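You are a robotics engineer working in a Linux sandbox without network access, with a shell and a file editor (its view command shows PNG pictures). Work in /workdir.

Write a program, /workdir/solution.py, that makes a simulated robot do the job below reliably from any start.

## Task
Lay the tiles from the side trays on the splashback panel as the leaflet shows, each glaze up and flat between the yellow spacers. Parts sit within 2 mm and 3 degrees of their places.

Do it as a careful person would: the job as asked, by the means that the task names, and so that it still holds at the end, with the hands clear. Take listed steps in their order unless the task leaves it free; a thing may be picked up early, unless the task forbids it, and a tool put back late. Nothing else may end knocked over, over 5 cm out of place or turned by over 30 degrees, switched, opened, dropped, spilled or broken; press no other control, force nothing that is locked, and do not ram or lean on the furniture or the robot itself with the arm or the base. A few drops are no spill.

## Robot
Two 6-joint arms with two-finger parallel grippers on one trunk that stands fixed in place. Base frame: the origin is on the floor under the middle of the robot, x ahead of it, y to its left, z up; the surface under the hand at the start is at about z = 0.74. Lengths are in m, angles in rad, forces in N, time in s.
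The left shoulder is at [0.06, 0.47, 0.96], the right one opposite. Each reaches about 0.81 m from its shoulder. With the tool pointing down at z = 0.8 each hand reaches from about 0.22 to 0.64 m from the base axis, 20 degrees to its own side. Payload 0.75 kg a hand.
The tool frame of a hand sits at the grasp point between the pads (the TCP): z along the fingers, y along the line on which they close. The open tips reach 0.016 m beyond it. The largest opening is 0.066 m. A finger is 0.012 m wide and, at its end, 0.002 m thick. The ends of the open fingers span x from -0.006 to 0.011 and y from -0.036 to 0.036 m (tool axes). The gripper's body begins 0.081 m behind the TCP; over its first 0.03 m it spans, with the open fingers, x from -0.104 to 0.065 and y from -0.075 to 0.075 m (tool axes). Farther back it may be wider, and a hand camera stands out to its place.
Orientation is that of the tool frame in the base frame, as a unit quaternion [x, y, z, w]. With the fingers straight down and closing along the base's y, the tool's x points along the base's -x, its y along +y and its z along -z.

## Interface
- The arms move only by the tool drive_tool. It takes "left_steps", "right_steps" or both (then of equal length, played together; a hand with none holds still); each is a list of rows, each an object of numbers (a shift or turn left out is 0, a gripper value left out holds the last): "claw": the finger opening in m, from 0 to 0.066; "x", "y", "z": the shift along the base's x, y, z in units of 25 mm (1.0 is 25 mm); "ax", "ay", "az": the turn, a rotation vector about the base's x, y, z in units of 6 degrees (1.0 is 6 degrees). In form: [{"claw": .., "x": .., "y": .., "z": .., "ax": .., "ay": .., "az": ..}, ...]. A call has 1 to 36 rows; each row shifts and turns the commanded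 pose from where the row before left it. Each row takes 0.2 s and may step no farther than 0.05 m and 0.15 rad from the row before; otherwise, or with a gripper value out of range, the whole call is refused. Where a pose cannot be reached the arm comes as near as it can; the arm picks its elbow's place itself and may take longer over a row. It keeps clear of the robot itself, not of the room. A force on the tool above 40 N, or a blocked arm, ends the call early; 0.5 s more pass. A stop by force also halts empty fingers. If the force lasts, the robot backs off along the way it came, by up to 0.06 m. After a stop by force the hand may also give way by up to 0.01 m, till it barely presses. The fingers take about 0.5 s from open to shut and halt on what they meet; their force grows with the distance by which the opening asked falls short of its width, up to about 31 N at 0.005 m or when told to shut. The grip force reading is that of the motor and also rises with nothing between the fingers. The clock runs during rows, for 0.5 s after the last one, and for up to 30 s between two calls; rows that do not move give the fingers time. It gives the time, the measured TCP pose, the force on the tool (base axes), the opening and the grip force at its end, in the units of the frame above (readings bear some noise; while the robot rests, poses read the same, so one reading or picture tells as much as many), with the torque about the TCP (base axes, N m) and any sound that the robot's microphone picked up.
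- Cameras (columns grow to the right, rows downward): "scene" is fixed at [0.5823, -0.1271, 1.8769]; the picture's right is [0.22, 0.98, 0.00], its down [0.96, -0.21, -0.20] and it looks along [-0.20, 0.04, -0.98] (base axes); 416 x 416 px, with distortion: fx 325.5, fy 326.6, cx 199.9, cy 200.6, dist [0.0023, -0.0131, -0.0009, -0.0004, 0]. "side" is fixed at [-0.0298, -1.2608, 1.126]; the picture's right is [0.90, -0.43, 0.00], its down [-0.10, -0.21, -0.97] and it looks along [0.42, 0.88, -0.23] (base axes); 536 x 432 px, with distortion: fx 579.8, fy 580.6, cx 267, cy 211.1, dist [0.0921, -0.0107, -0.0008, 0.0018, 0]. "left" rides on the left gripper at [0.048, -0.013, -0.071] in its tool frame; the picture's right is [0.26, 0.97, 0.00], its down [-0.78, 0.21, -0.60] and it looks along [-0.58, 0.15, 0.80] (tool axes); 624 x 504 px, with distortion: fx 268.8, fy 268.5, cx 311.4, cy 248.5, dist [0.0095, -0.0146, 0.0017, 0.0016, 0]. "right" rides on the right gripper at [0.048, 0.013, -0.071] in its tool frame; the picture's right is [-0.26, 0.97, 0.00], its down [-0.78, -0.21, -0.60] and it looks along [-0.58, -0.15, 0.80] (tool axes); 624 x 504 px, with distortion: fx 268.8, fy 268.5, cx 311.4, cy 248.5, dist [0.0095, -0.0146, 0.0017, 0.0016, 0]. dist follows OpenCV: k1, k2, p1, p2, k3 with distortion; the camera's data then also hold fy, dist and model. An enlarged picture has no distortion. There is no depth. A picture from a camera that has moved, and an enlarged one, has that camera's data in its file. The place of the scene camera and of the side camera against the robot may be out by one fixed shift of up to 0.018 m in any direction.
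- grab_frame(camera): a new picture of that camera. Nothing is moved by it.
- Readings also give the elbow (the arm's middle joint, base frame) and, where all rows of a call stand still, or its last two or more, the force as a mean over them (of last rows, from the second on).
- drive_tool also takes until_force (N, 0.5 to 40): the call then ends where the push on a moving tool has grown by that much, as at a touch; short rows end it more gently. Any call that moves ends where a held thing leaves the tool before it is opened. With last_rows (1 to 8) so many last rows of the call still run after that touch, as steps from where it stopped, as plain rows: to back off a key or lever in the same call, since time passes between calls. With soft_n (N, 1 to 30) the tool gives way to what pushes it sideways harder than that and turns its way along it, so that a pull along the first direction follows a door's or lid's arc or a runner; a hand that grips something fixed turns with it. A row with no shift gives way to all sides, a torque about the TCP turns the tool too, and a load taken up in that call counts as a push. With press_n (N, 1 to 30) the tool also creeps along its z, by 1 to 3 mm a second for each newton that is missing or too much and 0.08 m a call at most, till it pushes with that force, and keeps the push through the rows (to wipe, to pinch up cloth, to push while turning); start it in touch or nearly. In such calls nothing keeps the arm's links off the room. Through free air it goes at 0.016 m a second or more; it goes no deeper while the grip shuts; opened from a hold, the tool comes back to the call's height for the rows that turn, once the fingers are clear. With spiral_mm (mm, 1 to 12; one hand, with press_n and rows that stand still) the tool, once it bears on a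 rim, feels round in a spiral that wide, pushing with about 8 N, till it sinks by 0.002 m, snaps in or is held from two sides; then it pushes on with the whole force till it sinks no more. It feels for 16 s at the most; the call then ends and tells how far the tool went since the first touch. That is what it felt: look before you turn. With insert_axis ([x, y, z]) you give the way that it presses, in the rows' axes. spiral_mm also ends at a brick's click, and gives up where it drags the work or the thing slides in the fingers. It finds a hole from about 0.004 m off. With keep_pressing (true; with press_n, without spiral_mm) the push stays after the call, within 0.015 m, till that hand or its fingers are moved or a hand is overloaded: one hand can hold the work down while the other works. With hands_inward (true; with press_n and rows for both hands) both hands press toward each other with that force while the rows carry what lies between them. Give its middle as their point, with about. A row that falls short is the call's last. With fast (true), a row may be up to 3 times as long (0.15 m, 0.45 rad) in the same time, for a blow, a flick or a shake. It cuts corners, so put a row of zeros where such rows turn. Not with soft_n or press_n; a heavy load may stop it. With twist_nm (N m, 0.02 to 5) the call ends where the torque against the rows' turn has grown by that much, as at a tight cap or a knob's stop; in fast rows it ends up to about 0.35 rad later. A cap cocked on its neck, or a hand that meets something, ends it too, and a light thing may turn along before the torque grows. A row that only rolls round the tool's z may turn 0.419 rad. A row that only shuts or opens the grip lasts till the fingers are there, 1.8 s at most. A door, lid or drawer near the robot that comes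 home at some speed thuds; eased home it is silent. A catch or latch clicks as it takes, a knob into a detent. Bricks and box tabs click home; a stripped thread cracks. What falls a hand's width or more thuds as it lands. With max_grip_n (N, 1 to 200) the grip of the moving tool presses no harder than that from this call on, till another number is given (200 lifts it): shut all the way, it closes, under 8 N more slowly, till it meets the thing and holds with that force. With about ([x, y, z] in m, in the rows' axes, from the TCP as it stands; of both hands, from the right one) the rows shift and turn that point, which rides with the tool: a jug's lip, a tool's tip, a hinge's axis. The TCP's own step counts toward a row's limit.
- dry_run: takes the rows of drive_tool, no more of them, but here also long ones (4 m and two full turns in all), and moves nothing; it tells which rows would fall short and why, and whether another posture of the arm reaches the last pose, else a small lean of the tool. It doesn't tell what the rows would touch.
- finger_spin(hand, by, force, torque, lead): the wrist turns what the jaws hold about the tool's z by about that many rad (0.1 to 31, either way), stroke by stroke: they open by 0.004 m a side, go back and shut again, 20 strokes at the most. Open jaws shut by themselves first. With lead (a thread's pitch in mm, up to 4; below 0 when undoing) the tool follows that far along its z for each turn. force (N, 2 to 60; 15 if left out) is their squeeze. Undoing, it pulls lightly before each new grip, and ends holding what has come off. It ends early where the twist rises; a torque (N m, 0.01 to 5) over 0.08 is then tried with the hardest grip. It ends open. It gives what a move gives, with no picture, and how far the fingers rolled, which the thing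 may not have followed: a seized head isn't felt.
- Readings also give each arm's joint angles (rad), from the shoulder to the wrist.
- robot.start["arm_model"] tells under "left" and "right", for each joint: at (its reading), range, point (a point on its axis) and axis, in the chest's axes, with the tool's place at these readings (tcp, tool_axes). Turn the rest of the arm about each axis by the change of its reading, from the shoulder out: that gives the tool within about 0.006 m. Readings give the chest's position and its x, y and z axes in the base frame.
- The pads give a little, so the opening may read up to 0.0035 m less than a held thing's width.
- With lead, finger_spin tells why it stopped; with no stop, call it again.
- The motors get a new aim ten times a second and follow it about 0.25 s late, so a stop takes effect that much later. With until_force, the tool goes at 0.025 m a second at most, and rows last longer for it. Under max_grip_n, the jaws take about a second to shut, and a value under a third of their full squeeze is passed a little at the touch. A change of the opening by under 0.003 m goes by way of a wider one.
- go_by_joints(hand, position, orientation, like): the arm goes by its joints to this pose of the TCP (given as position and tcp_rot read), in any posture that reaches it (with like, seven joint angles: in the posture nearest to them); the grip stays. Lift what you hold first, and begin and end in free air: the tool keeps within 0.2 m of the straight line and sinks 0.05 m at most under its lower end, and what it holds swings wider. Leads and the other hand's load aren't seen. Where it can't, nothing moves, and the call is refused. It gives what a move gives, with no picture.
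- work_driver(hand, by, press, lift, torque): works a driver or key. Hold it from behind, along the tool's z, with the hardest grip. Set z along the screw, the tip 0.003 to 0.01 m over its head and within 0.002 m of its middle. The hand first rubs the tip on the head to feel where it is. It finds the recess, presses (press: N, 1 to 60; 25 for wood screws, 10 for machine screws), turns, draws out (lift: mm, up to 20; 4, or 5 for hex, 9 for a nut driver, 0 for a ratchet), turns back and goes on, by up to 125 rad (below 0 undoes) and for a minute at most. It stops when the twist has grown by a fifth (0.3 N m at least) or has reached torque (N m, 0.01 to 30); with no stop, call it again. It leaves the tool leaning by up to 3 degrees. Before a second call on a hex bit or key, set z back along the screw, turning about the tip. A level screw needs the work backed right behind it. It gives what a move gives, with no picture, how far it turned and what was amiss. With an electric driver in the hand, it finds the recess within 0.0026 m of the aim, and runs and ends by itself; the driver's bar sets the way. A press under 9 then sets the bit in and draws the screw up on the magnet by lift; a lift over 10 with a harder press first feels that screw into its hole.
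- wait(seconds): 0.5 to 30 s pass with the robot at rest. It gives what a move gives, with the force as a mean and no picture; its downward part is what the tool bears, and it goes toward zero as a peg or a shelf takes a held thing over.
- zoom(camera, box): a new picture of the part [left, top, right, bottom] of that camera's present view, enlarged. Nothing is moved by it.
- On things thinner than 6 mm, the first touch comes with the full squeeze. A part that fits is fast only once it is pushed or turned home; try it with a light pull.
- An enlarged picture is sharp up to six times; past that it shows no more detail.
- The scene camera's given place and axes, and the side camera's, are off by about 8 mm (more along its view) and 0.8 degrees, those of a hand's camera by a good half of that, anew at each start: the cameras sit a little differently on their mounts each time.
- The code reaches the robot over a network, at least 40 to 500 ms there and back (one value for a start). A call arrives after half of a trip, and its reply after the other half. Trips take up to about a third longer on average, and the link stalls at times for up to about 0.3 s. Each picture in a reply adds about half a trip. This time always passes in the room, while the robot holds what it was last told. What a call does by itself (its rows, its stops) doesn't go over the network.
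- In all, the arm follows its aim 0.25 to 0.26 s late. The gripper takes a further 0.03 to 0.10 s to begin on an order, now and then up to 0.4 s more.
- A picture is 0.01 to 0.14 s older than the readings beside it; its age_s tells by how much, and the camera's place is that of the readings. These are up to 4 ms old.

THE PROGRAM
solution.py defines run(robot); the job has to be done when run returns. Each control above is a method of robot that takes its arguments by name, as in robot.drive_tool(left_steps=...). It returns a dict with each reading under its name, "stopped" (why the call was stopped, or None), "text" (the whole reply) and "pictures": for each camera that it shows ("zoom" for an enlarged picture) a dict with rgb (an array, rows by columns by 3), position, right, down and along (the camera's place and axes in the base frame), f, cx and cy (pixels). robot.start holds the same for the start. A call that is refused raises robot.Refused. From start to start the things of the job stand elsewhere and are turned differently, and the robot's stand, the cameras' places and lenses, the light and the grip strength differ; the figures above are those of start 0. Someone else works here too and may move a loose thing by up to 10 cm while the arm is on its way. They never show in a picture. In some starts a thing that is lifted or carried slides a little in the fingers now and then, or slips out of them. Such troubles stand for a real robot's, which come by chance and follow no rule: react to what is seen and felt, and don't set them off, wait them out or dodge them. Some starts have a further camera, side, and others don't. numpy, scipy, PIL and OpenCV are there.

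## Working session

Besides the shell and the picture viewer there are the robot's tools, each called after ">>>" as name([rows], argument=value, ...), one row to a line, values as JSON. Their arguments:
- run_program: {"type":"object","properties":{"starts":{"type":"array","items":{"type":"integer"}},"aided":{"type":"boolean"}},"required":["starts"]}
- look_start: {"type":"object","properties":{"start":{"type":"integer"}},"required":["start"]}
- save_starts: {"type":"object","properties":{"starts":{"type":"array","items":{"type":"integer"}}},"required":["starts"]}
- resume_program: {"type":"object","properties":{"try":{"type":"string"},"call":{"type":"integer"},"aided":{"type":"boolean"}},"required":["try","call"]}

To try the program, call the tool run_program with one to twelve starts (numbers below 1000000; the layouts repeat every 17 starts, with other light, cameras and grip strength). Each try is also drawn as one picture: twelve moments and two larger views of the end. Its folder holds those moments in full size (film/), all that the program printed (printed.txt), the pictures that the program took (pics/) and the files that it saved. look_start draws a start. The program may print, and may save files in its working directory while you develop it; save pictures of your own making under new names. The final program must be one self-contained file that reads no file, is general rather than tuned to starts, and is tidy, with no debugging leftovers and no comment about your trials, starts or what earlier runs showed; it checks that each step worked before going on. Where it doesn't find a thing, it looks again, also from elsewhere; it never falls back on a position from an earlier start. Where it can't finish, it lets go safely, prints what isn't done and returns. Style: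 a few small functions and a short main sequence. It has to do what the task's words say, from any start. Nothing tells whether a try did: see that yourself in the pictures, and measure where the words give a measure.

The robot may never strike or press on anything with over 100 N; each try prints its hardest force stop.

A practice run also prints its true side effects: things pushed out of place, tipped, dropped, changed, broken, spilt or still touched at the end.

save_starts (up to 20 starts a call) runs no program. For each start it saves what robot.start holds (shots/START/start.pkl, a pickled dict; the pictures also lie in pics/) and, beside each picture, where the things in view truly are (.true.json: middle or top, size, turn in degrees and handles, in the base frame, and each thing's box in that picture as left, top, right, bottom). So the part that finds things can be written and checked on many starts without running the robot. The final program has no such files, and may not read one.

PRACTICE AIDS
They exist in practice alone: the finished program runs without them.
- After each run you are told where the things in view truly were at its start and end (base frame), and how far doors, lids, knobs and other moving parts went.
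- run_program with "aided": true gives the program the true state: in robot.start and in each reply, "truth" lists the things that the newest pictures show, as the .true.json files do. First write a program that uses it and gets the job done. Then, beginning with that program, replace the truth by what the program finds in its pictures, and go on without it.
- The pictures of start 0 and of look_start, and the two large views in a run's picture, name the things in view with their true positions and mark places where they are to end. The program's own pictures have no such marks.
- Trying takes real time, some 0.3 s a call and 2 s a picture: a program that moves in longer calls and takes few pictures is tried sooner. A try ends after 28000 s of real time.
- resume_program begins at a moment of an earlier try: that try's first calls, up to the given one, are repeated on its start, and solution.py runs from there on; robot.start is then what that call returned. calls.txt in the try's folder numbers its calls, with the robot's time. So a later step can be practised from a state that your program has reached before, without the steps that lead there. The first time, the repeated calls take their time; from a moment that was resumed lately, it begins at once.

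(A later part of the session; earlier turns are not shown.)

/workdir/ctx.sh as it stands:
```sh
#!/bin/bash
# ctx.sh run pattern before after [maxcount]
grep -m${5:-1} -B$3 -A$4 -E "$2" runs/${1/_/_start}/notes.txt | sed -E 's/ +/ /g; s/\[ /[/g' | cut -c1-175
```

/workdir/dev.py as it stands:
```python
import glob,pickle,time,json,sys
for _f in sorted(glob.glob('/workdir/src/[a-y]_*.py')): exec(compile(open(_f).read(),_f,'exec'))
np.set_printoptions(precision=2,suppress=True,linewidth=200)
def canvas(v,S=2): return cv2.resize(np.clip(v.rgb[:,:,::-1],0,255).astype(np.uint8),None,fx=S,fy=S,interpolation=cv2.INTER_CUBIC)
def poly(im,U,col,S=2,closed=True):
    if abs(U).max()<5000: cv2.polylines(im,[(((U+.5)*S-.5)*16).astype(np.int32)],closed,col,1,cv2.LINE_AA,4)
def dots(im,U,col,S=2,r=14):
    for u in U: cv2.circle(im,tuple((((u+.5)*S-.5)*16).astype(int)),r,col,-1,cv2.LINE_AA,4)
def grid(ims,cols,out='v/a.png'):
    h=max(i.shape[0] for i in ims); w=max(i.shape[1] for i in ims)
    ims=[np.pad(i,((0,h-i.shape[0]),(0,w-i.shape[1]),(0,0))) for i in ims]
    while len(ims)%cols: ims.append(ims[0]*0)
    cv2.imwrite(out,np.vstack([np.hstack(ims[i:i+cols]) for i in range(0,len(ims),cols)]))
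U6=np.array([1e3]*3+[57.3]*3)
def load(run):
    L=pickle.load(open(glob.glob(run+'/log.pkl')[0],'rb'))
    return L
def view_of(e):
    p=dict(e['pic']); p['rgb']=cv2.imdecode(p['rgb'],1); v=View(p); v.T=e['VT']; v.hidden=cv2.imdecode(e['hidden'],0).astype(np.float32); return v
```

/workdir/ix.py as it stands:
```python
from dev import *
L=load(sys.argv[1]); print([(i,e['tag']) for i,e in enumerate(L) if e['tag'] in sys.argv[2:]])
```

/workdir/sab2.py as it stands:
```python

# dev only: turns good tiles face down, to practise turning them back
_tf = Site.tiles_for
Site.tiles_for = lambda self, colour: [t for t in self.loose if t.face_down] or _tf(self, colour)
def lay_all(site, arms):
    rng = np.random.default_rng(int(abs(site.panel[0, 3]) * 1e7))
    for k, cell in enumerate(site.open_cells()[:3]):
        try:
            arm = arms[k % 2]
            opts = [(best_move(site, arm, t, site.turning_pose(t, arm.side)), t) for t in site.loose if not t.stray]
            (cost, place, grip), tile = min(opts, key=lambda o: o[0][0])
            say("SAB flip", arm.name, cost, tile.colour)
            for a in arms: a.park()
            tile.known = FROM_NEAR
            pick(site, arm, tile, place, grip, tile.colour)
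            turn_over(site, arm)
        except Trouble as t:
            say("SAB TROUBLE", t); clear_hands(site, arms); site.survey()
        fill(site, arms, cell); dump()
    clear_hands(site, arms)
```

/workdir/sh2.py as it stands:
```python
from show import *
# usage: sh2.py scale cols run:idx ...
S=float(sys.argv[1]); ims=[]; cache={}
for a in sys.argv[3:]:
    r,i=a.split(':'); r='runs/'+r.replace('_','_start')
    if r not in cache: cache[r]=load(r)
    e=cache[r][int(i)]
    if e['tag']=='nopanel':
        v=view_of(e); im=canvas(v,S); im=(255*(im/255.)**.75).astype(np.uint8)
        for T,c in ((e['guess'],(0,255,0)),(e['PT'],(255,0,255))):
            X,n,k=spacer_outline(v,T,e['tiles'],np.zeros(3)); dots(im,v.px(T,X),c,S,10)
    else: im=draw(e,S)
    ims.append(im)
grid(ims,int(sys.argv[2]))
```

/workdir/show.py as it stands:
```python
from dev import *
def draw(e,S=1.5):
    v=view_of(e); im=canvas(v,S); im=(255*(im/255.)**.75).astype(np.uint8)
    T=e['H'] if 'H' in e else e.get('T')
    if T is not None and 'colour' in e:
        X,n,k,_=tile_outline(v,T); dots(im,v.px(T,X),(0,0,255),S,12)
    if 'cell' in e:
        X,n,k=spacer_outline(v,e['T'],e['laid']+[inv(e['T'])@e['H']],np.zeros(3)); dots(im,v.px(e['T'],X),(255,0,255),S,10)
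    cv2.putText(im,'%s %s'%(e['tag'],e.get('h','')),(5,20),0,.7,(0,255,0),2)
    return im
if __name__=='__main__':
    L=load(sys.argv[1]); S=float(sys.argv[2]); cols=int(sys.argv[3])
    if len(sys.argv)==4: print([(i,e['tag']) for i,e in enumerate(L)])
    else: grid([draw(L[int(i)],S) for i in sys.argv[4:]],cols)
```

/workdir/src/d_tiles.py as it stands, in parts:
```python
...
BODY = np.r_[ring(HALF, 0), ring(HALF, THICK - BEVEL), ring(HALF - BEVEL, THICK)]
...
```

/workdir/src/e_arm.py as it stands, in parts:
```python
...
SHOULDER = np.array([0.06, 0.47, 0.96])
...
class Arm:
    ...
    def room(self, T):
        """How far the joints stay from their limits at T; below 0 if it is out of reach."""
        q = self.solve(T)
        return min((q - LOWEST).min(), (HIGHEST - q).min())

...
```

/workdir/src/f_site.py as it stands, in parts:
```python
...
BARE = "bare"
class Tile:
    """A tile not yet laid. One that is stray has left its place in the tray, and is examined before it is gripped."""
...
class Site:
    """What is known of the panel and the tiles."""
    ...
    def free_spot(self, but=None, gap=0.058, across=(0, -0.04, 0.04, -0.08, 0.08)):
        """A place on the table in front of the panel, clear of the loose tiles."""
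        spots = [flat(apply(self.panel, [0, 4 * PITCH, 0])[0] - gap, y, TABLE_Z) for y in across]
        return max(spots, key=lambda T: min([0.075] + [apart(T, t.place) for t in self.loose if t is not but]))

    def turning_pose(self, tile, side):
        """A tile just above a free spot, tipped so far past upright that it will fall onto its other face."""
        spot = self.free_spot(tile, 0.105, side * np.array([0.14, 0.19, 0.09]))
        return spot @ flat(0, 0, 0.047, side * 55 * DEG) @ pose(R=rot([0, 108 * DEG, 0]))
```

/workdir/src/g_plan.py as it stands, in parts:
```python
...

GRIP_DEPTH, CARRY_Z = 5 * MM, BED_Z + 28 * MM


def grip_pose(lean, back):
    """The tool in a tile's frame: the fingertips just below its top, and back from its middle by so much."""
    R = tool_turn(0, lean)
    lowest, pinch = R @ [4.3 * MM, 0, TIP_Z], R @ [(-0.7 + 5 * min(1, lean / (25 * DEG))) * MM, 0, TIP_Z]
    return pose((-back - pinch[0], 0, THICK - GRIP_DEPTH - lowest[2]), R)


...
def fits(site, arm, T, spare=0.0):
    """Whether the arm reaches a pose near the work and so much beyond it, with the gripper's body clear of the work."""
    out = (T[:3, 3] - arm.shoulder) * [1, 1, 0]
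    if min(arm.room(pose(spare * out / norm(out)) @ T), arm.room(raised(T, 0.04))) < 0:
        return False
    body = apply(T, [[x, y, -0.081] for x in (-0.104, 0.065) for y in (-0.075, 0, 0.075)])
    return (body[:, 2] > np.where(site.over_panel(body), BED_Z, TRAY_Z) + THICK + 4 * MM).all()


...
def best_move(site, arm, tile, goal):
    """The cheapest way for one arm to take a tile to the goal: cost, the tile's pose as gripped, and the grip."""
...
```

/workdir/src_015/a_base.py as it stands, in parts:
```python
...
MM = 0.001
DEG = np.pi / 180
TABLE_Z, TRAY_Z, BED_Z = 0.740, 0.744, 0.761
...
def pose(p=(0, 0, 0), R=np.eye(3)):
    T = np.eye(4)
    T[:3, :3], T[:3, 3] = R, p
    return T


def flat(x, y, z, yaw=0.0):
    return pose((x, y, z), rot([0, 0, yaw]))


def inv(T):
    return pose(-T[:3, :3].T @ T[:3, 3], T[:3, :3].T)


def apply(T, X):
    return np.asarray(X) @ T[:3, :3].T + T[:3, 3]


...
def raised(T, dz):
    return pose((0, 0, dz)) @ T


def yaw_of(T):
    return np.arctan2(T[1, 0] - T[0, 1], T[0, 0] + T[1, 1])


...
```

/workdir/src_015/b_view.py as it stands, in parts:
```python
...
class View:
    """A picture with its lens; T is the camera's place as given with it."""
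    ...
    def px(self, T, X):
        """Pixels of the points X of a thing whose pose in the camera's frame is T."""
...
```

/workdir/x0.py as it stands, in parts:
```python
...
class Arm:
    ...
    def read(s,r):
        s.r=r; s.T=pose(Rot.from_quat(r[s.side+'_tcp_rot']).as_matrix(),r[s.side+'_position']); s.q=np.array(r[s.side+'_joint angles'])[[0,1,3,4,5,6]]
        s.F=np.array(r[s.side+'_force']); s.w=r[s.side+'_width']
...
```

>>> run_program(starts=[2,9])

```text
start 2: the program crashed; ended at 67 s after 27 calls; force stops 0; side effects: none; picture: runs/016_start2/film.png
truly, at the start (base frame, m): small black tile middle [0.54, 0.361, 0.749], turned -103.0 degrees; small black tile middle [0.469, 0.379, 0.749], turned -104.0 degrees; small black tile middle [0.399, 0.397, 0.749], turned -105.0 degrees; small blue tile middle [0.556, 0.43, 0.749], turned -107.0 degrees; small blue tile middle [0.487, 0.448, 0.749], turned -105.0 degrees; small blue tile middle [0.418, 0.465, 0.749], turned -103.0 degrees; small white tile middle [0.675, -0.423, 0.749], turned -74.0 degrees; small white tile middle [0.605, -0.444, 0.749], turned -74.0 degrees; small white tile middle [0.538, -0.465, 0.749], turned -76.0 degrees; small white tile middle [0.468, -0.485, 0.749], turned -76.0 degrees; small white tile middle [0.653, -0.355, 0.749], turned -71.0 degrees; small white tile middle [0.584, -0.376, 0.749], turned -74.0 degrees; small white tile middle [0.517, -0.396, 0.749], turned -72.0 degrees; small white tile middle [0.448, -0.416, 0.749], turned -75.0 degrees; small white tile middle [0.633, -0.288, 0.749], turned -73.0 degrees; small white tile middle [0.568, -0.294, 0.749], turned 25.0 degrees
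truly, at the end (base frame, m): small black tile middle [0.54, 0.361, 0.749], turned -103.0 degrees; small black tile middle [0.469, 0.379, 0.749], turned -104.0 degrees; small black tile middle [0.399, 0.397, 0.749], turned -105.0 degrees; small blue tile middle [0.556, 0.43, 0.749], turned -107.0 degrees; small blue tile middle [0.487, 0.448, 0.749], turned -105.0 degrees; small blue tile middle [0.418, 0.465, 0.749], turned -103.0 degrees; small white tile middle [0.675, -0.423, 0.749], turned -74.0 degrees; small white tile middle [0.605, -0.444, 0.749], turned -74.0 degrees; small white tile middle [0.538, -0.465, 0.749], turned -76.0 degrees; small white tile middle [0.468, -0.485, 0.749], turned -76.0 degrees; small white tile middle [0.653, -0.355, 0.749], turned -71.0 degrees; small white tile middle [0.584, -0.376, 0.749], turned -74.0 degrees; small white tile middle [0.517, -0.396, 0.749], turned -72.0 degrees; small white tile middle [0.448, -0.416, 0.749], turned -75.0 degrees; small white tile middle [0.633, -0.288, 0.749], turned -73.0 degrees; small white tile middle [0.568, -0.294, 0.749], turned 25.0 degrees
laid 0
Traceback (most recent call last):
  File "solution.py", line 1293, in run
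    lay_all(site, arms)
    ~~~~~~~^^^^^^^^^^^^
  File "solution.py", line 1328, in lay_all
    pick(site, arm, tile, place, grip, tile.colour)
    ~~~~^^^^^^^^^^^^^^^^^^^^^^^^^^^^^^^^^^^^^^^^^^^
  File "solution.py", line 1064, in pick
    tile.failed.append(yaw_of(place))
                       ~~~~~~^^^^^^^
  File "solution.py", line 61, in yaw_of
    return np.arctan2(T[1, 0] - T[0, 1], T[0, 0] + T[1, 1])
                      ~^^^^^^
TypeError: 'NoneType' object is not subscriptable

start 9: the program crashed; ended at 69 s after 27 calls; force stops 0; side effects: none; picture: runs/016_start9/film.png
truly, at the start (base frame, m): small black tile middle [0.507, 0.331, 0.749], turned 94.0 degrees; small black tile middle [0.431, 0.33, 0.749], turned -80.0 degrees; small black tile middle [0.359, 0.318, 0.749], turned -81.0 degrees; small blue tile middle [0.486, 0.424, 0.749], turned 133.0 degrees; small blue tile middle [0.419, 0.401, 0.749], turned -81.0 degrees; small blue tile middle [0.349, 0.389, 0.749], turned -80.0 degrees; small white tile middle [0.636, -0.53, 0.749], turned -104.0 degrees; small white tile middle [0.565, -0.512, 0.749], turned -105.0 degrees; small white tile middle [0.497, -0.496, 0.749], turned -106.0 degrees; small white tile middle [0.427, -0.477, 0.749], turned -107.0 degrees; small white tile middle [0.652, -0.46, 0.749], turned -101.0 degrees; small white tile middle [0.582, -0.443, 0.749], turned -105.0 degrees; small white tile middle [0.514, -0.425, 0.749], turned -102.0 degrees; small white tile middle [0.444, -0.408, 0.749], turned -106.0 degrees; small white tile middle [0.669, -0.392, 0.749], turned -103.0 degrees; small white tile middle [0.608, -0.363, 0.749], turned 82.0 degrees
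truly, at the end (base frame, m): small black tile middle [0.507, 0.331, 0.749], turned 94.0 degrees; small black tile middle [0.431, 0.33, 0.749], turned -80.0 degrees; small black tile middle [0.359, 0.318, 0.749], turned -81.0 degrees; small blue tile middle [0.486, 0.424, 0.749], turned 133.0 degrees; small blue tile middle [0.419, 0.401, 0.749], turned -81.0 degrees; small blue tile middle [0.349, 0.389, 0.749], turned -80.0 degrees; small white tile middle [0.636, -0.53, 0.749], turned -104.0 degrees; small white tile middle [0.565, -0.512, 0.749], turned -105.0 degrees; small white tile middle [0.497, -0.496, 0.749], turned -106.0 degrees; small white tile middle [0.427, -0.477, 0.749], turned -107.0 degrees; small white tile middle [0.652, -0.46, 0.749], turned -101.0 degrees; small white tile middle [0.582, -0.443, 0.749], turned -105.0 degrees; small white tile middle [0.514, -0.425, 0.749], turned -102.0 degrees; small white tile middle [0.444, -0.408, 0.749], turned -106.0 degrees; small white tile middle [0.669, -0.392, 0.749], turned -103.0 degrees; small white tile middle [0.608, -0.363, 0.749], turned 82.0 degrees
laid 0
Traceback (most recent call last):
  File "solution.py", line 1293, in run
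    lay_all(site, arms)
    ~~~~~~~^^^^^^^^^^^^
  File "solution.py", line 1328, in lay_all
    pick(site, arm, tile, place, grip, tile.colour)
    ~~~~^^^^^^^^^^^^^^^^^^^^^^^^^^^^^^^^^^^^^^^^^^^
  File "solution.py", line 1064, in pick
    tile.failed.append(yaw_of(place))
                       ~~~~~~^^^^^^^
  File "solution.py", line 61, in yaw_of
    return np.arctan2(T[1, 0] - T[0, 1], T[0, 0] + T[1, 1])
                      ~^^^^^^
TypeError: 'NoneType' object is not subscriptable
```

```bash
cd /workdir && cat > t16.py <<'E'
from dev import *
class A(Arm):
    def __init__(s,name):
        s.name=name; s.side=1 if name=='left' else -1; s.shoulder=SHOULDER*[1,s.side,1]; s.errors=np.zeros(9)
site=Site(None); site.panel=flat(.418,-.217,BED_Z)
for arm in (A('right'),A('left')):
    G=site.turning_pose(None,arm.side)
    for lean in (42,45,48):
        g=grip_pose(lean*DEG,.013); T=raised(G,.003)@g
        body=apply(T,[[x,y,-.081] for x in(-.104,.065) for y in(-.075,0,.075)])
        print(arm.name,lean,arm.room(T),fits(site,arm,T,.009),(body[:3]-[0,0,TABLE_Z]).ravel()*1e3,apply(G,BODY)[:,2].min()-TABLE_Z)
    for x,y,yaw in ((.36,0,0),(.34,.1,20),(.45,.42,15),(.52,.36,-10),(.40,.40,40),(.3,.2,45)):
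        t0=time.time(); c,p,g=best_move(site,arm,Tile(flat(x,y*arm.side,TABLE_Z,yaw*DEG),BARE),G)
        print(x,y,yaw,c,p is not None and (yaw_of(p)/DEG,np.arccos(-g[2,2])/DEG),time.time()-t0)
E
python3 t16.py
```

```text
right 42 0.4659219802337594 False [ 332.69 -298.88    1.34  394.12 -255.86    1.34  455.56 -212.84    1.34] 0.02139349065954188
right 45 0.49609051084125677 False [ 334.37 -301.28    8.36  395.81 -258.26    8.36  457.24 -215.24    8.36] 0.02139349065954188
right 48 0.5253731148478138 False [ 335.84 -303.37   15.53  397.27 -260.36   15.53  458.71 -217.34   15.53] 0.02139349065954188
0.36 0 0 inf False 0.02145075798034668
0.34 0.1 20 inf False 0.02125716209411621
0.45 0.42 15 inf False 0.021199703216552734
0.52 0.36 -10 inf False 0.020982980728149414
0.4 0.4 40 inf False 0.020963668823242188
0.3 0.2 45 inf False 0.021095991134643555
left 42 0.4659219802337594 False [455.56 212.84   1.34 394.12 255.86   1.34 332.69 298.88   1.34] 0.02139349065954188
left 45 0.49609051084125677 False [457.24 215.24   8.36 395.81 258.26   8.36 334.37 301.28   8.36] 0.02139349065954188
left 48 0.5253731148478138 False [458.71 217.34  15.53 397.27 260.36  15.53 335.84 303.37  15.53] 0.02139349065954188
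0.36 0 0 inf False 0.021143436431884766
0.34 0.1 20 inf False 0.020982027053833008
0.45 0.42 15 inf False 0.020955801010131836
0.52 0.36 -10 inf False 0.020873308181762695
0.4 0.4 40 inf False 0.020982980728149414
0.3 0.2 45 inf False 0.02101922035217285
```

```bash
cd /workdir && python3 -c "
from dev import *
s=pickle.load(open('shots/0/start.pkl','rb'))
v=View(s['pictures']['scene']); im=canvas(v,4)
for h in ('left','right'):
    T=pose(s[h+'_position'],Rotation.from_quat(s[h+'_tcp_rot']).as_matrix())
    U=v.px(inv(v.T)@T,[[-.104,-.075,-.095],[-.104,.075,-.095],[.065,.075,-.095],[.065,-.075,-.095]]); poly(im,U,(0,255,0),4)
im=(255*(im/255.)**.6).astype(np.uint8)
cv2.imwrite('v/a.png',im[300:1200,200:1400])
"
```

```text
(no output)
```

View /workdir/v/a.png

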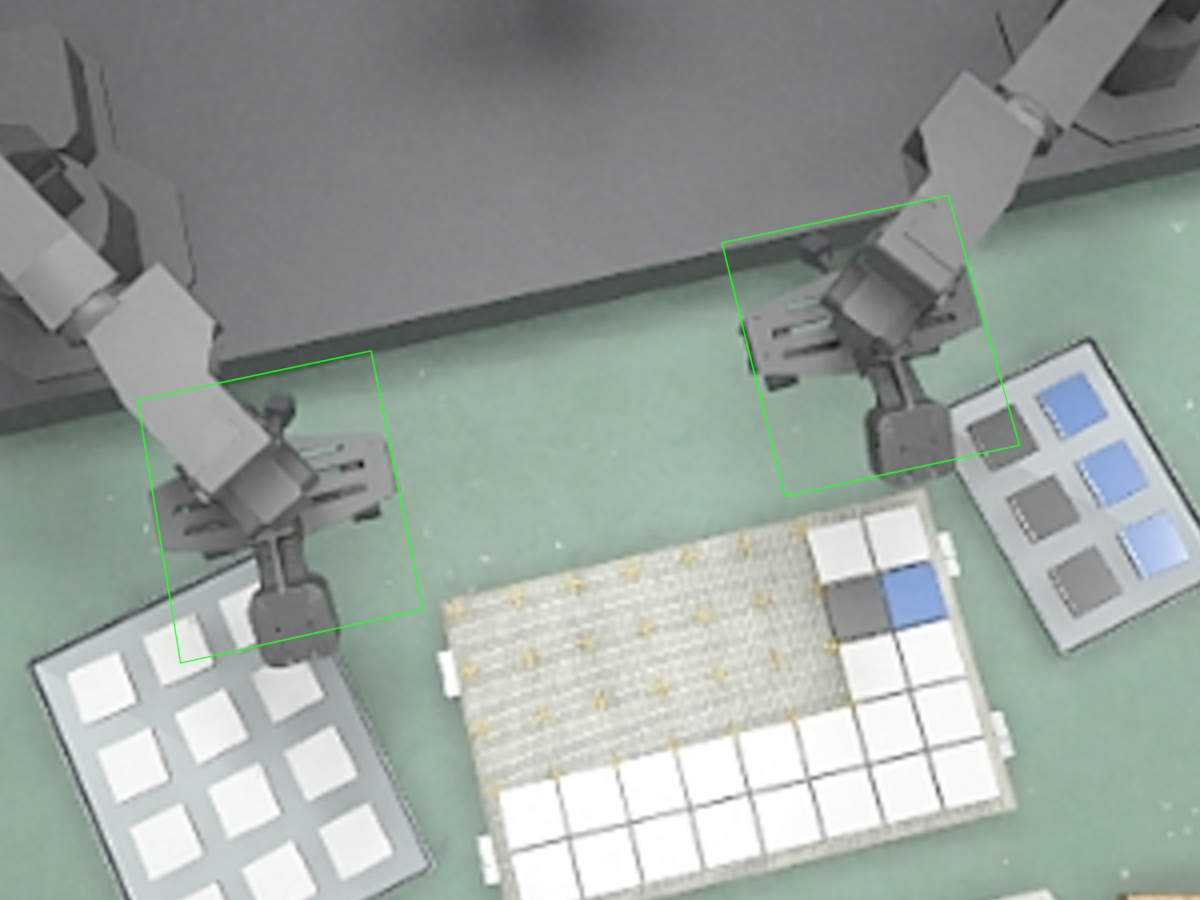

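```bash
cd /workdir && python3 - <<'E'
def edit(p,*pairs):
    s=open(p).read()
    for a,b in pairs:
        assert s.count(a)==1,(p,a,s.count(a))
        s=s.replace(a,b)
    open(p,'w').write(s)
edit('src/g_plan.py',
('body = apply(T, [[x, y, -0.081] for x in (-0.104, 0.065) for y in (-0.075, 0, 0.075)])','body = apply(T, GRIPPER_BODY)'),
('GRIP_DEPTH, CARRY_Z = 5 * MM, BED_Z + 28 * MM\n','GRIP_DEPTH, CARRY_Z = 5 * MM, BED_Z + 28 * MM\nGRIPPER_BODY = [[x, k * half, -0.081] for x, half in ((0.065, 0.075), (-0.104, 0.03)) for k in (-1, 0, 1)]\n'))
edit('src/f_site.py',
('self.free_spot(tile, 0.105, side * np.array([0.14, 0.19, 0.09]))','self.free_spot(tile, 0.125, side * np.array([0.05, 0.09, 0]))'),
('flat(0, 0, 0.047, side * 55 * DEG)','flat(0, 0, 0.051, side * 66 * DEG)'))
E
python3 t16.py; ./mk.sh sab2.py
```

```text
right 42 0.1747710336147914 False [ 282.01 -209.71    5.34  350.53 -179.21    5.34  419.04 -148.7     5.34] 0.025393490659541884
right 45 0.2114912523146093 False [ 283.2  -212.39   12.36  351.72 -181.89   12.36  420.24 -151.38   12.36] 0.025393490659541884
right 48 0.2524354244047373 True [ 284.24 -214.73   19.53  352.76 -184.22   19.53  421.28 -153.72   19.53] 0.025393490659541884
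0.36 0 0 7.416666666666666 (np.float64(0.0), np.float64(48.00000000000002)) 0.02127695083618164
0.34 0.1 20 inf False 0.019943714141845703
0.45 0.42 15 7.940265442264965 (np.float64(-75.00000000000001), np.float64(48.00000000000002)) 0.023017168045043945
0.52 0.36 -10 7.975172027304851 (np.float64(80.0), np.float64(48.00000000000002)) 0.021714448928833008
0.4 0.4 40 7.7657325170655325 (np.float64(-50.000000000000014), np.float64(48.00000000000002)) 0.023094892501831055
0.3 0.2 45 7.730825932025645 (np.float64(-45.000000000000014), np.float64(48.00000000000002)) 0.021239519119262695
left 42 0.1747710336147914 False [419.04 148.7    5.34 350.53 179.21   5.34 282.01 209.71   5.34] 0.025393490659541884
left 45 0.2114912523146093 False [420.24 151.38  12.36 351.72 181.89  12.36 283.2  212.39  12.36] 0.025393490659541884
left 48 0.2524354244047373 True [421.28 153.72  19.53 352.76 184.22  19.53 284.24 214.73  19.53] 0.025393490659541884
0.36 0 0 7.416666666666666 (np.float64(0.0), np.float64(48.00000000000002)) 0.021262407302856445
0.34 0.1 20 7.556293006826213 (np.float64(20.0), np.float64(48.00000000000002)) 0.02161240577697754
0.45 0.42 15 7.940265442264965 (np.float64(-75.00000000000001), np.float64(48.00000000000002)) 0.02317047119140625
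0.52 0.36 -10 7.975172027304851 (np.float64(80.0), np.float64(48.00000000000002)) 0.02170562744140625
0.4 0.4 40 7.695919346985759 (np.float64(40.0), np.float64(48.00000000000002)) 0.02178215980529785
0.3 0.2 45 7.730825932025645 (np.float64(45.0), np.float64(48.00000000000002)) 0.021435022354125977
```

>>> run_program(starts=[2,9])

```text
start 2: the program ran to its end; ended at 519 s after 241 calls; force stops 0; side effects: none; picture: runs/017_start2/film.png
truly, at the start (base frame, m): small black tile middle [0.54, 0.361, 0.749], turned -103.0 degrees; small black tile middle [0.469, 0.379, 0.749], turned -104.0 degrees; small black tile middle [0.399, 0.397, 0.749], turned -105.0 degrees; small blue tile middle [0.556, 0.43, 0.749], turned -107.0 degrees; small blue tile middle [0.487, 0.448, 0.749], turned -105.0 degrees; small blue tile middle [0.418, 0.465, 0.749], turned -103.0 degrees; small white tile middle [0.675, -0.423, 0.749], turned -74.0 degrees; small white tile middle [0.605, -0.444, 0.749], turned -74.0 degrees; small white tile middle [0.538, -0.465, 0.749], turned -76.0 degrees; small white tile middle [0.468, -0.485, 0.749], turned -76.0 degrees; small white tile middle [0.653, -0.355, 0.749], turned -71.0 degrees; small white tile middle [0.584, -0.376, 0.749], turned -74.0 degrees; small white tile middle [0.517, -0.396, 0.749], turned -72.0 degrees; small white tile middle [0.448, -0.416, 0.749], turned -75.0 degrees; small white tile middle [0.633, -0.288, 0.749], turned -73.0 degrees; small white tile middle [0.568, -0.294, 0.749], turned 25.0 degrees
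truly, at the end (base frame, m): small black tile middle [0.54, 0.361, 0.749], turned -103.0 degrees; small black tile middle [0.469, 0.379, 0.749], turned -104.0 degrees; small black tile middle [0.399, 0.397, 0.749], turned -105.0 degrees; small blue tile middle [0.328, -0.075, 0.745], turned 19.0 degrees; small blue tile middle [0.487, 0.448, 0.749], turned -105.0 degrees; small blue tile middle [0.418, 0.465, 0.749], turned -103.0 degrees; small white tile middle [0.547, -0.038, 0.766], turned -90.0 degrees; small white tile middle [0.605, -0.444, 0.749], turned -74.0 degrees; small white tile middle [0.538, -0.465, 0.749], turned -76.0 degrees; small white tile middle [0.468, -0.485, 0.749], turned -76.0 degrees; small white tile middle [0.653, -0.355, 0.749], turned -71.0 degrees; small white tile middle [0.584, -0.376, 0.749], turned -74.0 degrees; small white tile middle [0.547, 0.066, 0.766], turned 0.0 degrees; small white tile middle [0.448, -0.416, 0.749], turned -75.0 degrees; small white tile middle [0.633, -0.288, 0.749], turned -73.0 degrees; small white tile middle [0.568, -0.294, 0.749], turned 25.0 degrees
Not done: the white tile of row 2, column 1.
Not done: the white tile of row 2, column 5.
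Not done: the white tile of row 2, column 0.
Not done: the blue tile of row 1, column 3.
Not done: the black tile of row 1, column 2.
Not done: the black tile of row 1, column 4.
Not done: the blue tile of row 1, column 1.
Not done: the blue tile of row 1, column 5.
Not done: the black tile of row 1, column 0.
Not done: the white tile of row 0, column 3.
Not done: the white tile of row 0, column 2.
Not done: the white tile of row 0, column 4.
Not done: the white tile of row 0, column 1.
Not done: the white tile of row 0, column 5.
Not done: the white tile of row 0, column 0.
laid 3

start 9: the program ran to its end; ended at 581 s after 253 calls; force stops 0; side effects: none; picture: runs/017_start9/film.png
truly, at the start (base frame, m): small black tile middle [0.507, 0.331, 0.749], turned 94.0 degrees; small black tile middle [0.431, 0.33, 0.749], turned -80.0 degrees; small black tile middle [0.359, 0.318, 0.749], turned -81.0 degrees; small blue tile middle [0.486, 0.424, 0.749], turned 133.0 degrees; small blue tile middle [0.419, 0.401, 0.749], turned -81.0 degrees; small blue tile middle [0.349, 0.389, 0.749], turned -80.0 degrees; small white tile middle [0.636, -0.53, 0.749], turned -104.0 degrees; small white tile middle [0.565, -0.512, 0.749], turned -105.0 degrees; small white tile middle [0.497, -0.496, 0.749], turned -106.0 degrees; small white tile middle [0.427, -0.477, 0.749], turned -107.0 degrees; small white tile middle [0.652, -0.46, 0.749], turned -101.0 degrees; small white tile middle [0.582, -0.443, 0.749], turned -105.0 degrees; small white tile middle [0.514, -0.425, 0.749], turned -102.0 degrees; small white tile middle [0.444, -0.408, 0.749], turned -106.0 degrees; small white tile middle [0.669, -0.392, 0.749], turned -103.0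 degrees; small white tile middle [0.608, -0.363, 0.749], turned 82.0 degrees
truly, at the end (base frame, m): small black tile middle [0.507, 0.331, 0.749], turned 94.0 degrees; small black tile middle [0.431, 0.33, 0.749], turned -80.0 degrees; small black tile middle [0.359, 0.318, 0.749], turned -81.0 degrees; small blue tile middle [0.279, -0.082, 0.745], turned -53.0 degrees; small blue tile middle [0.419, 0.401, 0.749], turned -81.0 degrees; small blue tile middle [0.349, 0.389, 0.749], turned -80.0 degrees; small white tile middle [0.636, -0.53, 0.749], turned -104.0 degrees; small white tile middle [0.565, -0.512, 0.749], turned -105.0 degrees; small white tile middle [0.497, -0.496, 0.749], turned -106.0 degrees; small white tile middle [0.427, -0.477, 0.749], turned -107.0 degrees; small white tile middle [0.547, -0.036, 0.766], turned -90.0 degrees; small white tile middle [0.582, -0.443, 0.749], turned -105.0 degrees; small white tile middle [0.514, -0.425, 0.749], turned -102.0 degrees; small white tile middle [0.547, 0.067, 0.766], turned -180.0 degrees; small white tile middle [0.547, 0.015, 0.766], turned -90.0 degrees; small white tile middle [0.608, -0.363, 0.749], turned 82.0 degrees
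(2, 3) a tile was lost from sight
Not done: the white tile of row 2, column 2.
Not done: the white tile of row 2, column 1.
Not done: the white tile of row 2, column 0.
Not done: the black tile of row 1, column 4.
Not done: the blue tile of row 1, column 3.
Not done: the blue tile of row 1, column 5.
Not done: the black tile of row 1, column 2.
Not done: the blue tile of row 1, column 1.
Not done: the black tile of row 1, column 0.
Not done: the white tile of row 0, column 4.
Not done: the white tile of row 0, column 3.
Not done: the white tile of row 0, column 5.
Not done: the white tile of row 0, column 2.
Not done: the white tile of row 0, column 1.
Not done: the white tile of row 0, column 0.
laid 3
```

```bash
cd /workdir && for s in 2 9; do echo == $s; grep -E "SAB|MOVE|TROUBLE|turn|survey|examine|FORCE| laid" runs/017_start$s/notes.txt | sed -E 's/ +/ /g; s/\[ /[/g' | cut -c1-170; done; python3 ix.py runs/017_start9 turn
```

```text
== 2
survey 18 whi(0.70 2.12 1.02) whi(0.68 2.10 1.02) whi(0.67 2.13 1.02) bla(0.65 0.64 1.06) whi(0.65 2.04 1.02) whi(0.65 2.14 1.02) whi(0.64 2.10 1.02) whi(0.64 2.07 1.02) 
SAB flip right 7.919321487744122 white
SAB TROUBLE a tile slipped out of the fingers
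survey 18 whi*0.489,-0.300(0.64 2.09 1.02) unshown []
MOVE (2, 3) white right stage [489. -300.14 21. ] lean 18 back 1 t 93.0
 examine 1.00 [2.99 4.92 5.64 9.25 -0.39 1.48]
MOVE (2, 3) white right direct [490.03 -294.48 -67.36] lean 42 back -0 t 102.6
 laid 1.00 1.00 panel 0.97 [1. 0.94 175. ] [-0.21 -0.18 0.15 0. -0.17 0.07] white
SAB flip left 7.919321505228678 blue
 turn [-2.07 1.16 0.42 0.01 -0.37 -0.38] [-0.65 0.86 1.72 -1.48 1.01 -0.69] [-7.0, 5.5, 4.8]
survey 17 bar*0.291,0.082(0.68 1.37 0.80) unshown []
MOVE (2, 2) bare left stage [290.65 81.86 -24. ] lean 18 back 1 t 201.0
 examine 0.83 [1.8 -0.6 -3.91 -1.5 1.57 -1.37]
MOVE (2, 2) bare left stage [292.04 80.58 -25.37] lean 18 back 1 t 210.6
MOVE (2, 2) bare right direct [354.65 0. 0. ] lean 48 back 13 t 163.0
 turn [0.9 -1.2 0.1 0.01 -0.16 0.29] [0.66 0.85 1.72 1.43 1. 0.65] [-7.1, -6.4, 4.5]
survey 17 whi*0.319,-0.067(0.72 1.90 1.00) unshown []
MOVE (2, 2) white right direct [319.15 -66.64 21. ] lean 34 back -0 t 286.3
 examine 0.99 [2.32 -0.88 -4.45 0.69 0.74 0.48]
MOVE (2, 2) white right direct [321.63 -66.63 21.48] lean 34 back -0 t 296.8
MOVE (2, 2) white right direct [667.5 -421.64 15. ] lean 34 back -0 t 307.1
 laid 0.97 0.97 panel 0.90 [1. 0.8 132. ] [0.02 -0.58 -0. 0.01 -0. 0.03] white
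SAB flip right 7.919321487744122 white
 turn [-3.07 -0.15 1.33 -0.19 -0.04 0.52] [0.75 0.93 1.57 1.45 0.97 0.75] [-6.2, -7.2, 5.4]
survey 16 blu*0.321,-0.071(0.74 1.90 1.00) bar*0.301,-0.020(0.69 1.35 0.80) unshown []
MOVE (2, 4) bare right stage [301.15 -20.14 -66. ] lean 18 back 1 t 396.3
 examine 1.00 [5.1 0.32 -6.42 3.36 -0.14 0.08]
MOVE (2, 4) bare right stage [303.52 -24.67 -65.9 ] lean 18 back 1 t 406.7
MOVE (2, 4) bare right direct [354.65 0. 0. ] lean 48 back 13 t 431.5
 turn [-0.99 0.26 1.22 -0.09 -0.12 0.48] [0.77 0.93 1.55 1.43 0.93 0.79] [-4.7, -6.0, 4.8]
survey 16 whi*0.327,-0.011(0.73 1.92 1.00) blu*0.321,-0.071(0.73 1.92 1.00) unshown []
MOVE (2, 4) white left direct [326.65 -11.14 -78.01] lean 22 back 0 t 245.9
 examine 1.00 [4.94 0.59 -0.63 -1.88 -0.49 2.14]
MOVE (2, 4) white left direct [328.26 -15.85 -75.86] lean 22 back 0 t 479.2
 laid 0.98 0.98 panel 0.88 [0.96 0.8 136. ] [-0.01 0.63 -0.12 -0.06 -0.14 -0.1 ] white
== 9
survey 18 whi(0.66 2.16 0.98) whi(0.65 2.13 0.98) bla(0.64 0.69 1.01) bla(0.63 0.76 1.00) blu(0.63 1.14 2.20) whi(0.62 2.15 0.97) whi(0.60 2.06 0.97) whi(0.59 2.13 0.97) 
SAB flip right 7.94026543299357 white
SAB TROUBLE a tile was lost from sight
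survey 18 unshown []
MOVE (2, 4) white right direct [663. -395.24 -12. ] lean 42 back -0 t 89.3
 laid 1.00 1.00 panel 0.95 [0.99 0.91 173. ] [0. -0.21 -0.02 0.04 0.21 -0.12] white
SAB flip left 7.709881989161173 blue
 turn [-1.24 1.36 -0.26 -0.1 -0.43 -0.27] [-0.65 0.85 1.73 -1.45 1.01 -0.66] [-7.2, 6.3, 4.9]
survey 17 bar*0.293,0.077(0.68 1.31 0.75) unshown []
MOVE (2, 3) bare left stage [292.91 76.76 -24. ] lean 18 back 1 t 188.4
 examine 1.00 [-0.15 3.19 -4.47 -1.4 1.42 -0.62]
MOVE (2, 3) bare left stage [294.07 79.74 -24.62] lean 18 back 1 t 198.2
MOVE (2, 3) bare right direct [350.91 0. 0. ] lean 48 back 13 t 148.8
 turn [0.04 -0.92 1.73 -0.05 -0.43 0.52] [0.63 0.93 1.69 1.54 1.16 0.53] [-6.9, -6.5, 6.0]
survey 17 whi*0.270,-0.087(0.75 2.25 1.02) unshown []
MOVE (2, 3) white right direct [270.41 -86.74 -51. ] lean 34 back -0 t 281.2
 examine 1.00 [-3.79 -2. -3.4 -0.22 1.39 1.6 ]
MOVE (2, 3) white right direct [266.47 -85.05 -49.4 ] lean 34 back -0 t 292.6
MOVE (2, 3) white right direct [646.5 -462.74 -12. ] lean 38 back -0 t 303.2
TROUBLE a tile was lost from sight 313.2
survey 17 blu*0.270,-0.087(0.75 2.25 1.02) whi*0.666,-0.403(0.54 2.08 0.97) unshown []
MOVE (2, 3) white right direct [666. -402.74 -15. ] lean 34 back -0 t 321.1
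 examine 1.00 [0.19 2.18 0.34 -0.08 0.74 -1.86]
MOVE (2, 3) white right direct [666.74 -400.68 -16.86] lean 34 back -0 t 331.2
 laid 1.00 0.99 panel 0.93 [1. 0.86 152. ] [0.11 -0.51 -0. -0.02 0.13 0.01] white
SAB flip right 7.94026543299357 white
 turn [-1.49 -0.5 -0.7 0.5 -0.49 0.13] [0.74 0.94 1.53 1.44 1. 0.75] [-7.7, -7.7, 5.2]
survey 16 blu*0.270,-0.087(0.73 2.24 1.02) bar*0.288,-0.033(0.66 1.28 0.75) unshown []
MOVE (2, 5) bare right stage [288.41 -32.74 90.01] lean 18 back 1 t 420.0
 examine 1.00 [4. -0.33 0.27 -0.15 13.08 0.04]
MOVE (2, 5) bare left stage [288.74 -28.73 -89.54] lean 18 back 1 t 237.6
MOVE (2, 5) bare right direct [350.91 0. 0. ] lean 48 back 13 t 440.0
 turn [4.39 0.85 -1.36 -0.16 -0.21 1.34] [0.72 1.01 1.54 1.62 1.16 0.6 ] [-8.9, -10.3, 16.0]
survey 16 blu*0.270,-0.088(0.74 2.24 1.02) whi*0.272,-0.028(0.72 2.22 1.00) unshown []
MOVE (2, 5) white left direct [271.91 -28.24 -72.01] lean 26 back -0 t 483.7
 examine 1.00 [-2.17 -0.91 -3.07 -1.33 0.18 -1.25]
MOVE (2, 5) white left direct [270.37 -26.46 -73.25] lean 26 back -0 t 536.9
 laid 1.00 1.00 panel 0.96 [1. 0.93 85. ] [0.33 -0.13 -0.12 0. 0.06 0.4 ] white
[(23, 'turn'), (24, 'turn'), (37, 'turn'), (38, 'turn'), (64, 'turn'), (65, 'turn'), (78, 'turn'), (79, 'turn')]
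```

```bash
cd /workdir && ./ctx.sh 017_9 "TROUBLE" 6 1 2; ./ctx.sh 017_2 "TROUBLE" 6 1 2; python3 ix.py runs/017_start9 pick spot | cut -c1-600; cat > t17.py <<'E'
from dev import *
ims=[]
for r in ('runs/017_start2','runs/017_start9'):
    ims+=[canvas(view_of(e),.7) for e in load(r) if e['tag']=='turn'][::2]
grid(ims,4)
E
python3 t17.py
```

```text
first fix left panel 0.98 [1. 0.96 253. ] [-15.3 3.53 -0.3 20.03 8.77 -23.46 -7.91 -4.93 -1.52]
survey 18 whi(0.66 2.16 0.98) whi(0.65 2.13 0.98) bla(0.64 0.69 1.01) bla(0.63 0.76 1.00) blu(0.63 1.14 2.20) whi(0.62 2.15 0.97) whi(0.60 2.06 0.97) whi(0.59 2.13 0.97) blu(0
SAB flip right 7.94026543299357 white
 spot 0.81 [21.64 -9.12 8.76 -2.63 -2.58 0.35] 4.24
 pick 0 0.68 [0.42 2.04 -1.09] [0.3 0.1 -0.07] white [55. 54. 48.] [37. 31. 23.] [-8.1, -0.1, 6.4]
 pick 1 0.52 [-0.6 0.64 -2.06] [0.02 -0.55 0.28] white [47. 46. 39.] [30. 25. 19.] [-8.1, -1.5, 5.8]
SAB TROUBLE a tile was lost from sight
survey 18 unshown []
--
MOVE (2, 3) white right direct [266.47 -85.05 -49.4 ] lean 34 back -0 t 292.6
 spot 1.00 [0.29 0.44 0.25 -0.76 0.06 -0.52] 0.85
 pick 0 1.00 [0.7 -2.35 -0.55] [0.57 0.32 0.41] blue [18. 37. 60.] [60. 56. 44.] [-3.3, -11.7, 4.3]
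MOVE (2, 3) white right direct [646.5 -462.74 -12. ] lean 38 back -0 t 303.2
 spot 1.00 [1.44 -0.42 1.3 -0.53 0.35 1.42] 0.63
 pick 0 0.17 [-2.77 1.27 -2.27] [-0.92 0.04 0.38] black [110. 118. 112.] [110. 118. 112.] [-8.1, -0.2, 5.3]
TROUBLE a tile was lost from sight 313.2
survey 17 blu*0.270,-0.087(0.75 2.25 1.02) whi*0.666,-0.403(0.54 2.08 0.97) unshown []
first fix left panel 0.94 [1. 0.88 232. ] [-16.54 -0.14 5.35 55.16 -12.71 16.44 -9.52 0.66 -2.88]
survey 18 whi(0.70 2.12 1.02) whi(0.68 2.10 1.02) whi(0.67 2.13 1.02) bla(0.65 0.64 1.06) whi(0.65 2.04 1.02) whi(0.65 2.14 1.02) whi(0.64 2.10 1.02) whi(0.64 2.07 1.02) blu(0
SAB flip right 7.919321487744122 white
 spot 1.00 [3.07 3.31 4.87 0.56 -0.68 0.7 ] 1.23
 pick 0 0.97 [0.74 -1.65 -0.64] [-0.09 -0.3 -0.01] white [64. 67. 65.] [48. 45. 38.] [-7.1, -6.5, 5.5]
 pick 1 0.96 [0.65 -0.69 -0.37] [-0.14 0.12 -0.26] white [67. 70. 67.] [47. 43. 36.] [-5.3, -3.0, 4.3]
SAB TROUBLE a tile slipped out of the fingers
survey 18 whi*0.489,-0.300(0.64 2.09 1.02) unshown []
[(3, 'spot'), (4, 'pick'), (5, 'pick'), (9, 'spot'), (10, 'pick'), (11, 'pick'), (19, 'spot'), (20, 'pick'), (21, 'pick'), (29, 'spot'), (30, 'pick'), (31, 'pick'), (33, 'spot'), (34, 'pick'), (35, 'pick'), (43, 'spot'), (44, 'pick'), (45, 'spot'), (46, 'pick'), (51, 'spot'), (52, 'pick'), (53, 'pick'), (60, 'spot'), (61, 'pick'), (62, 'pick'), (70, 'spot'), (71, 'pick'), (72, 'pick'), (74, 'spot'), (75, 'pick'), (76, 'pick'), (84, 'spot'), (85, 'pick'), (86, 'pick')]
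```

View /workdir/v/a.png

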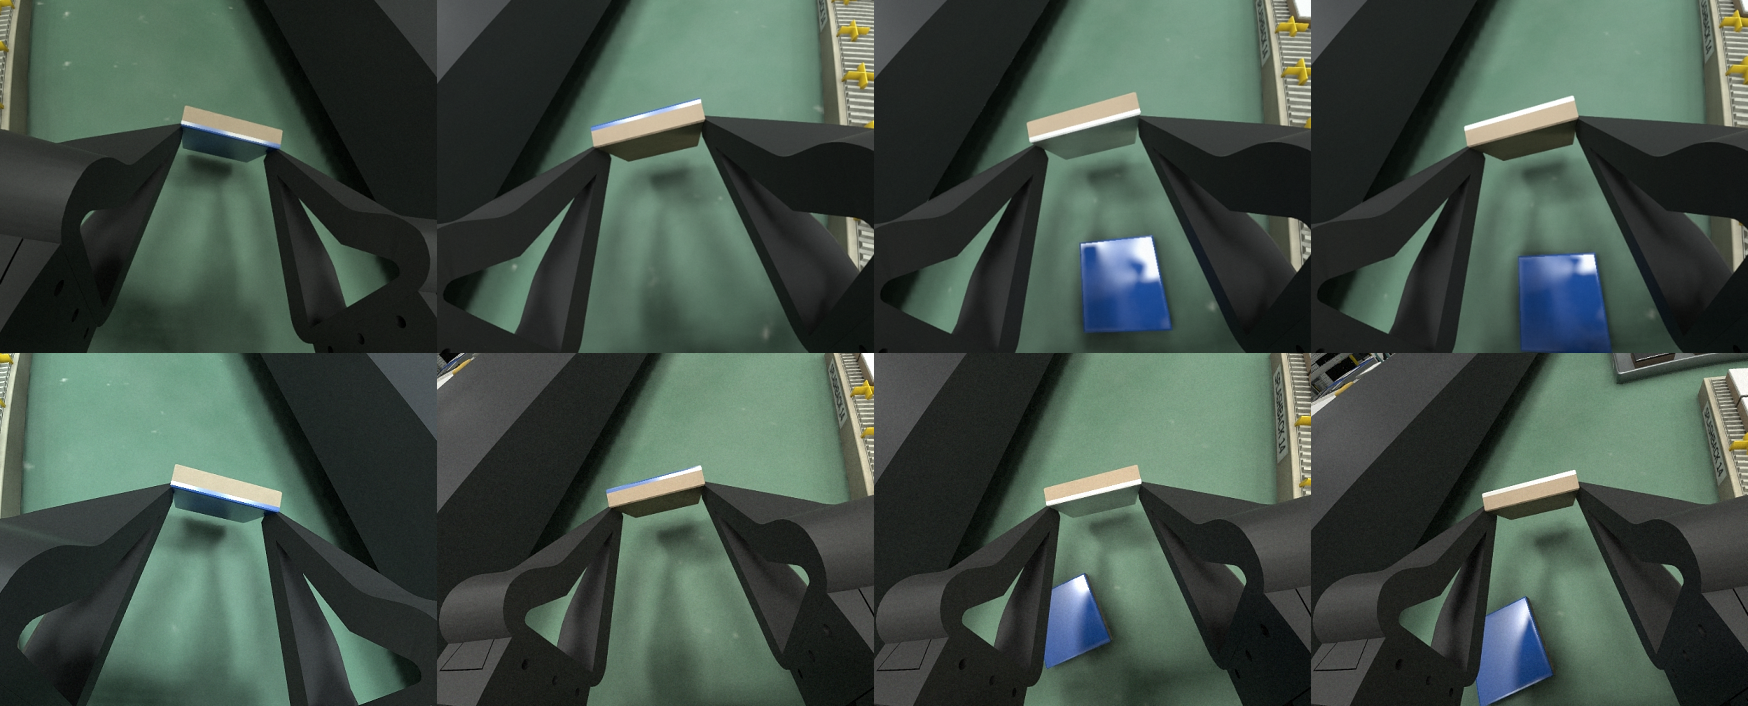

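```bash
cd /workdir && python3 sh2.py 1 3 017_9:3 017_9:4 017_9:5 017_9:45 017_9:46 017_9:48
```

```text
(no output)
```

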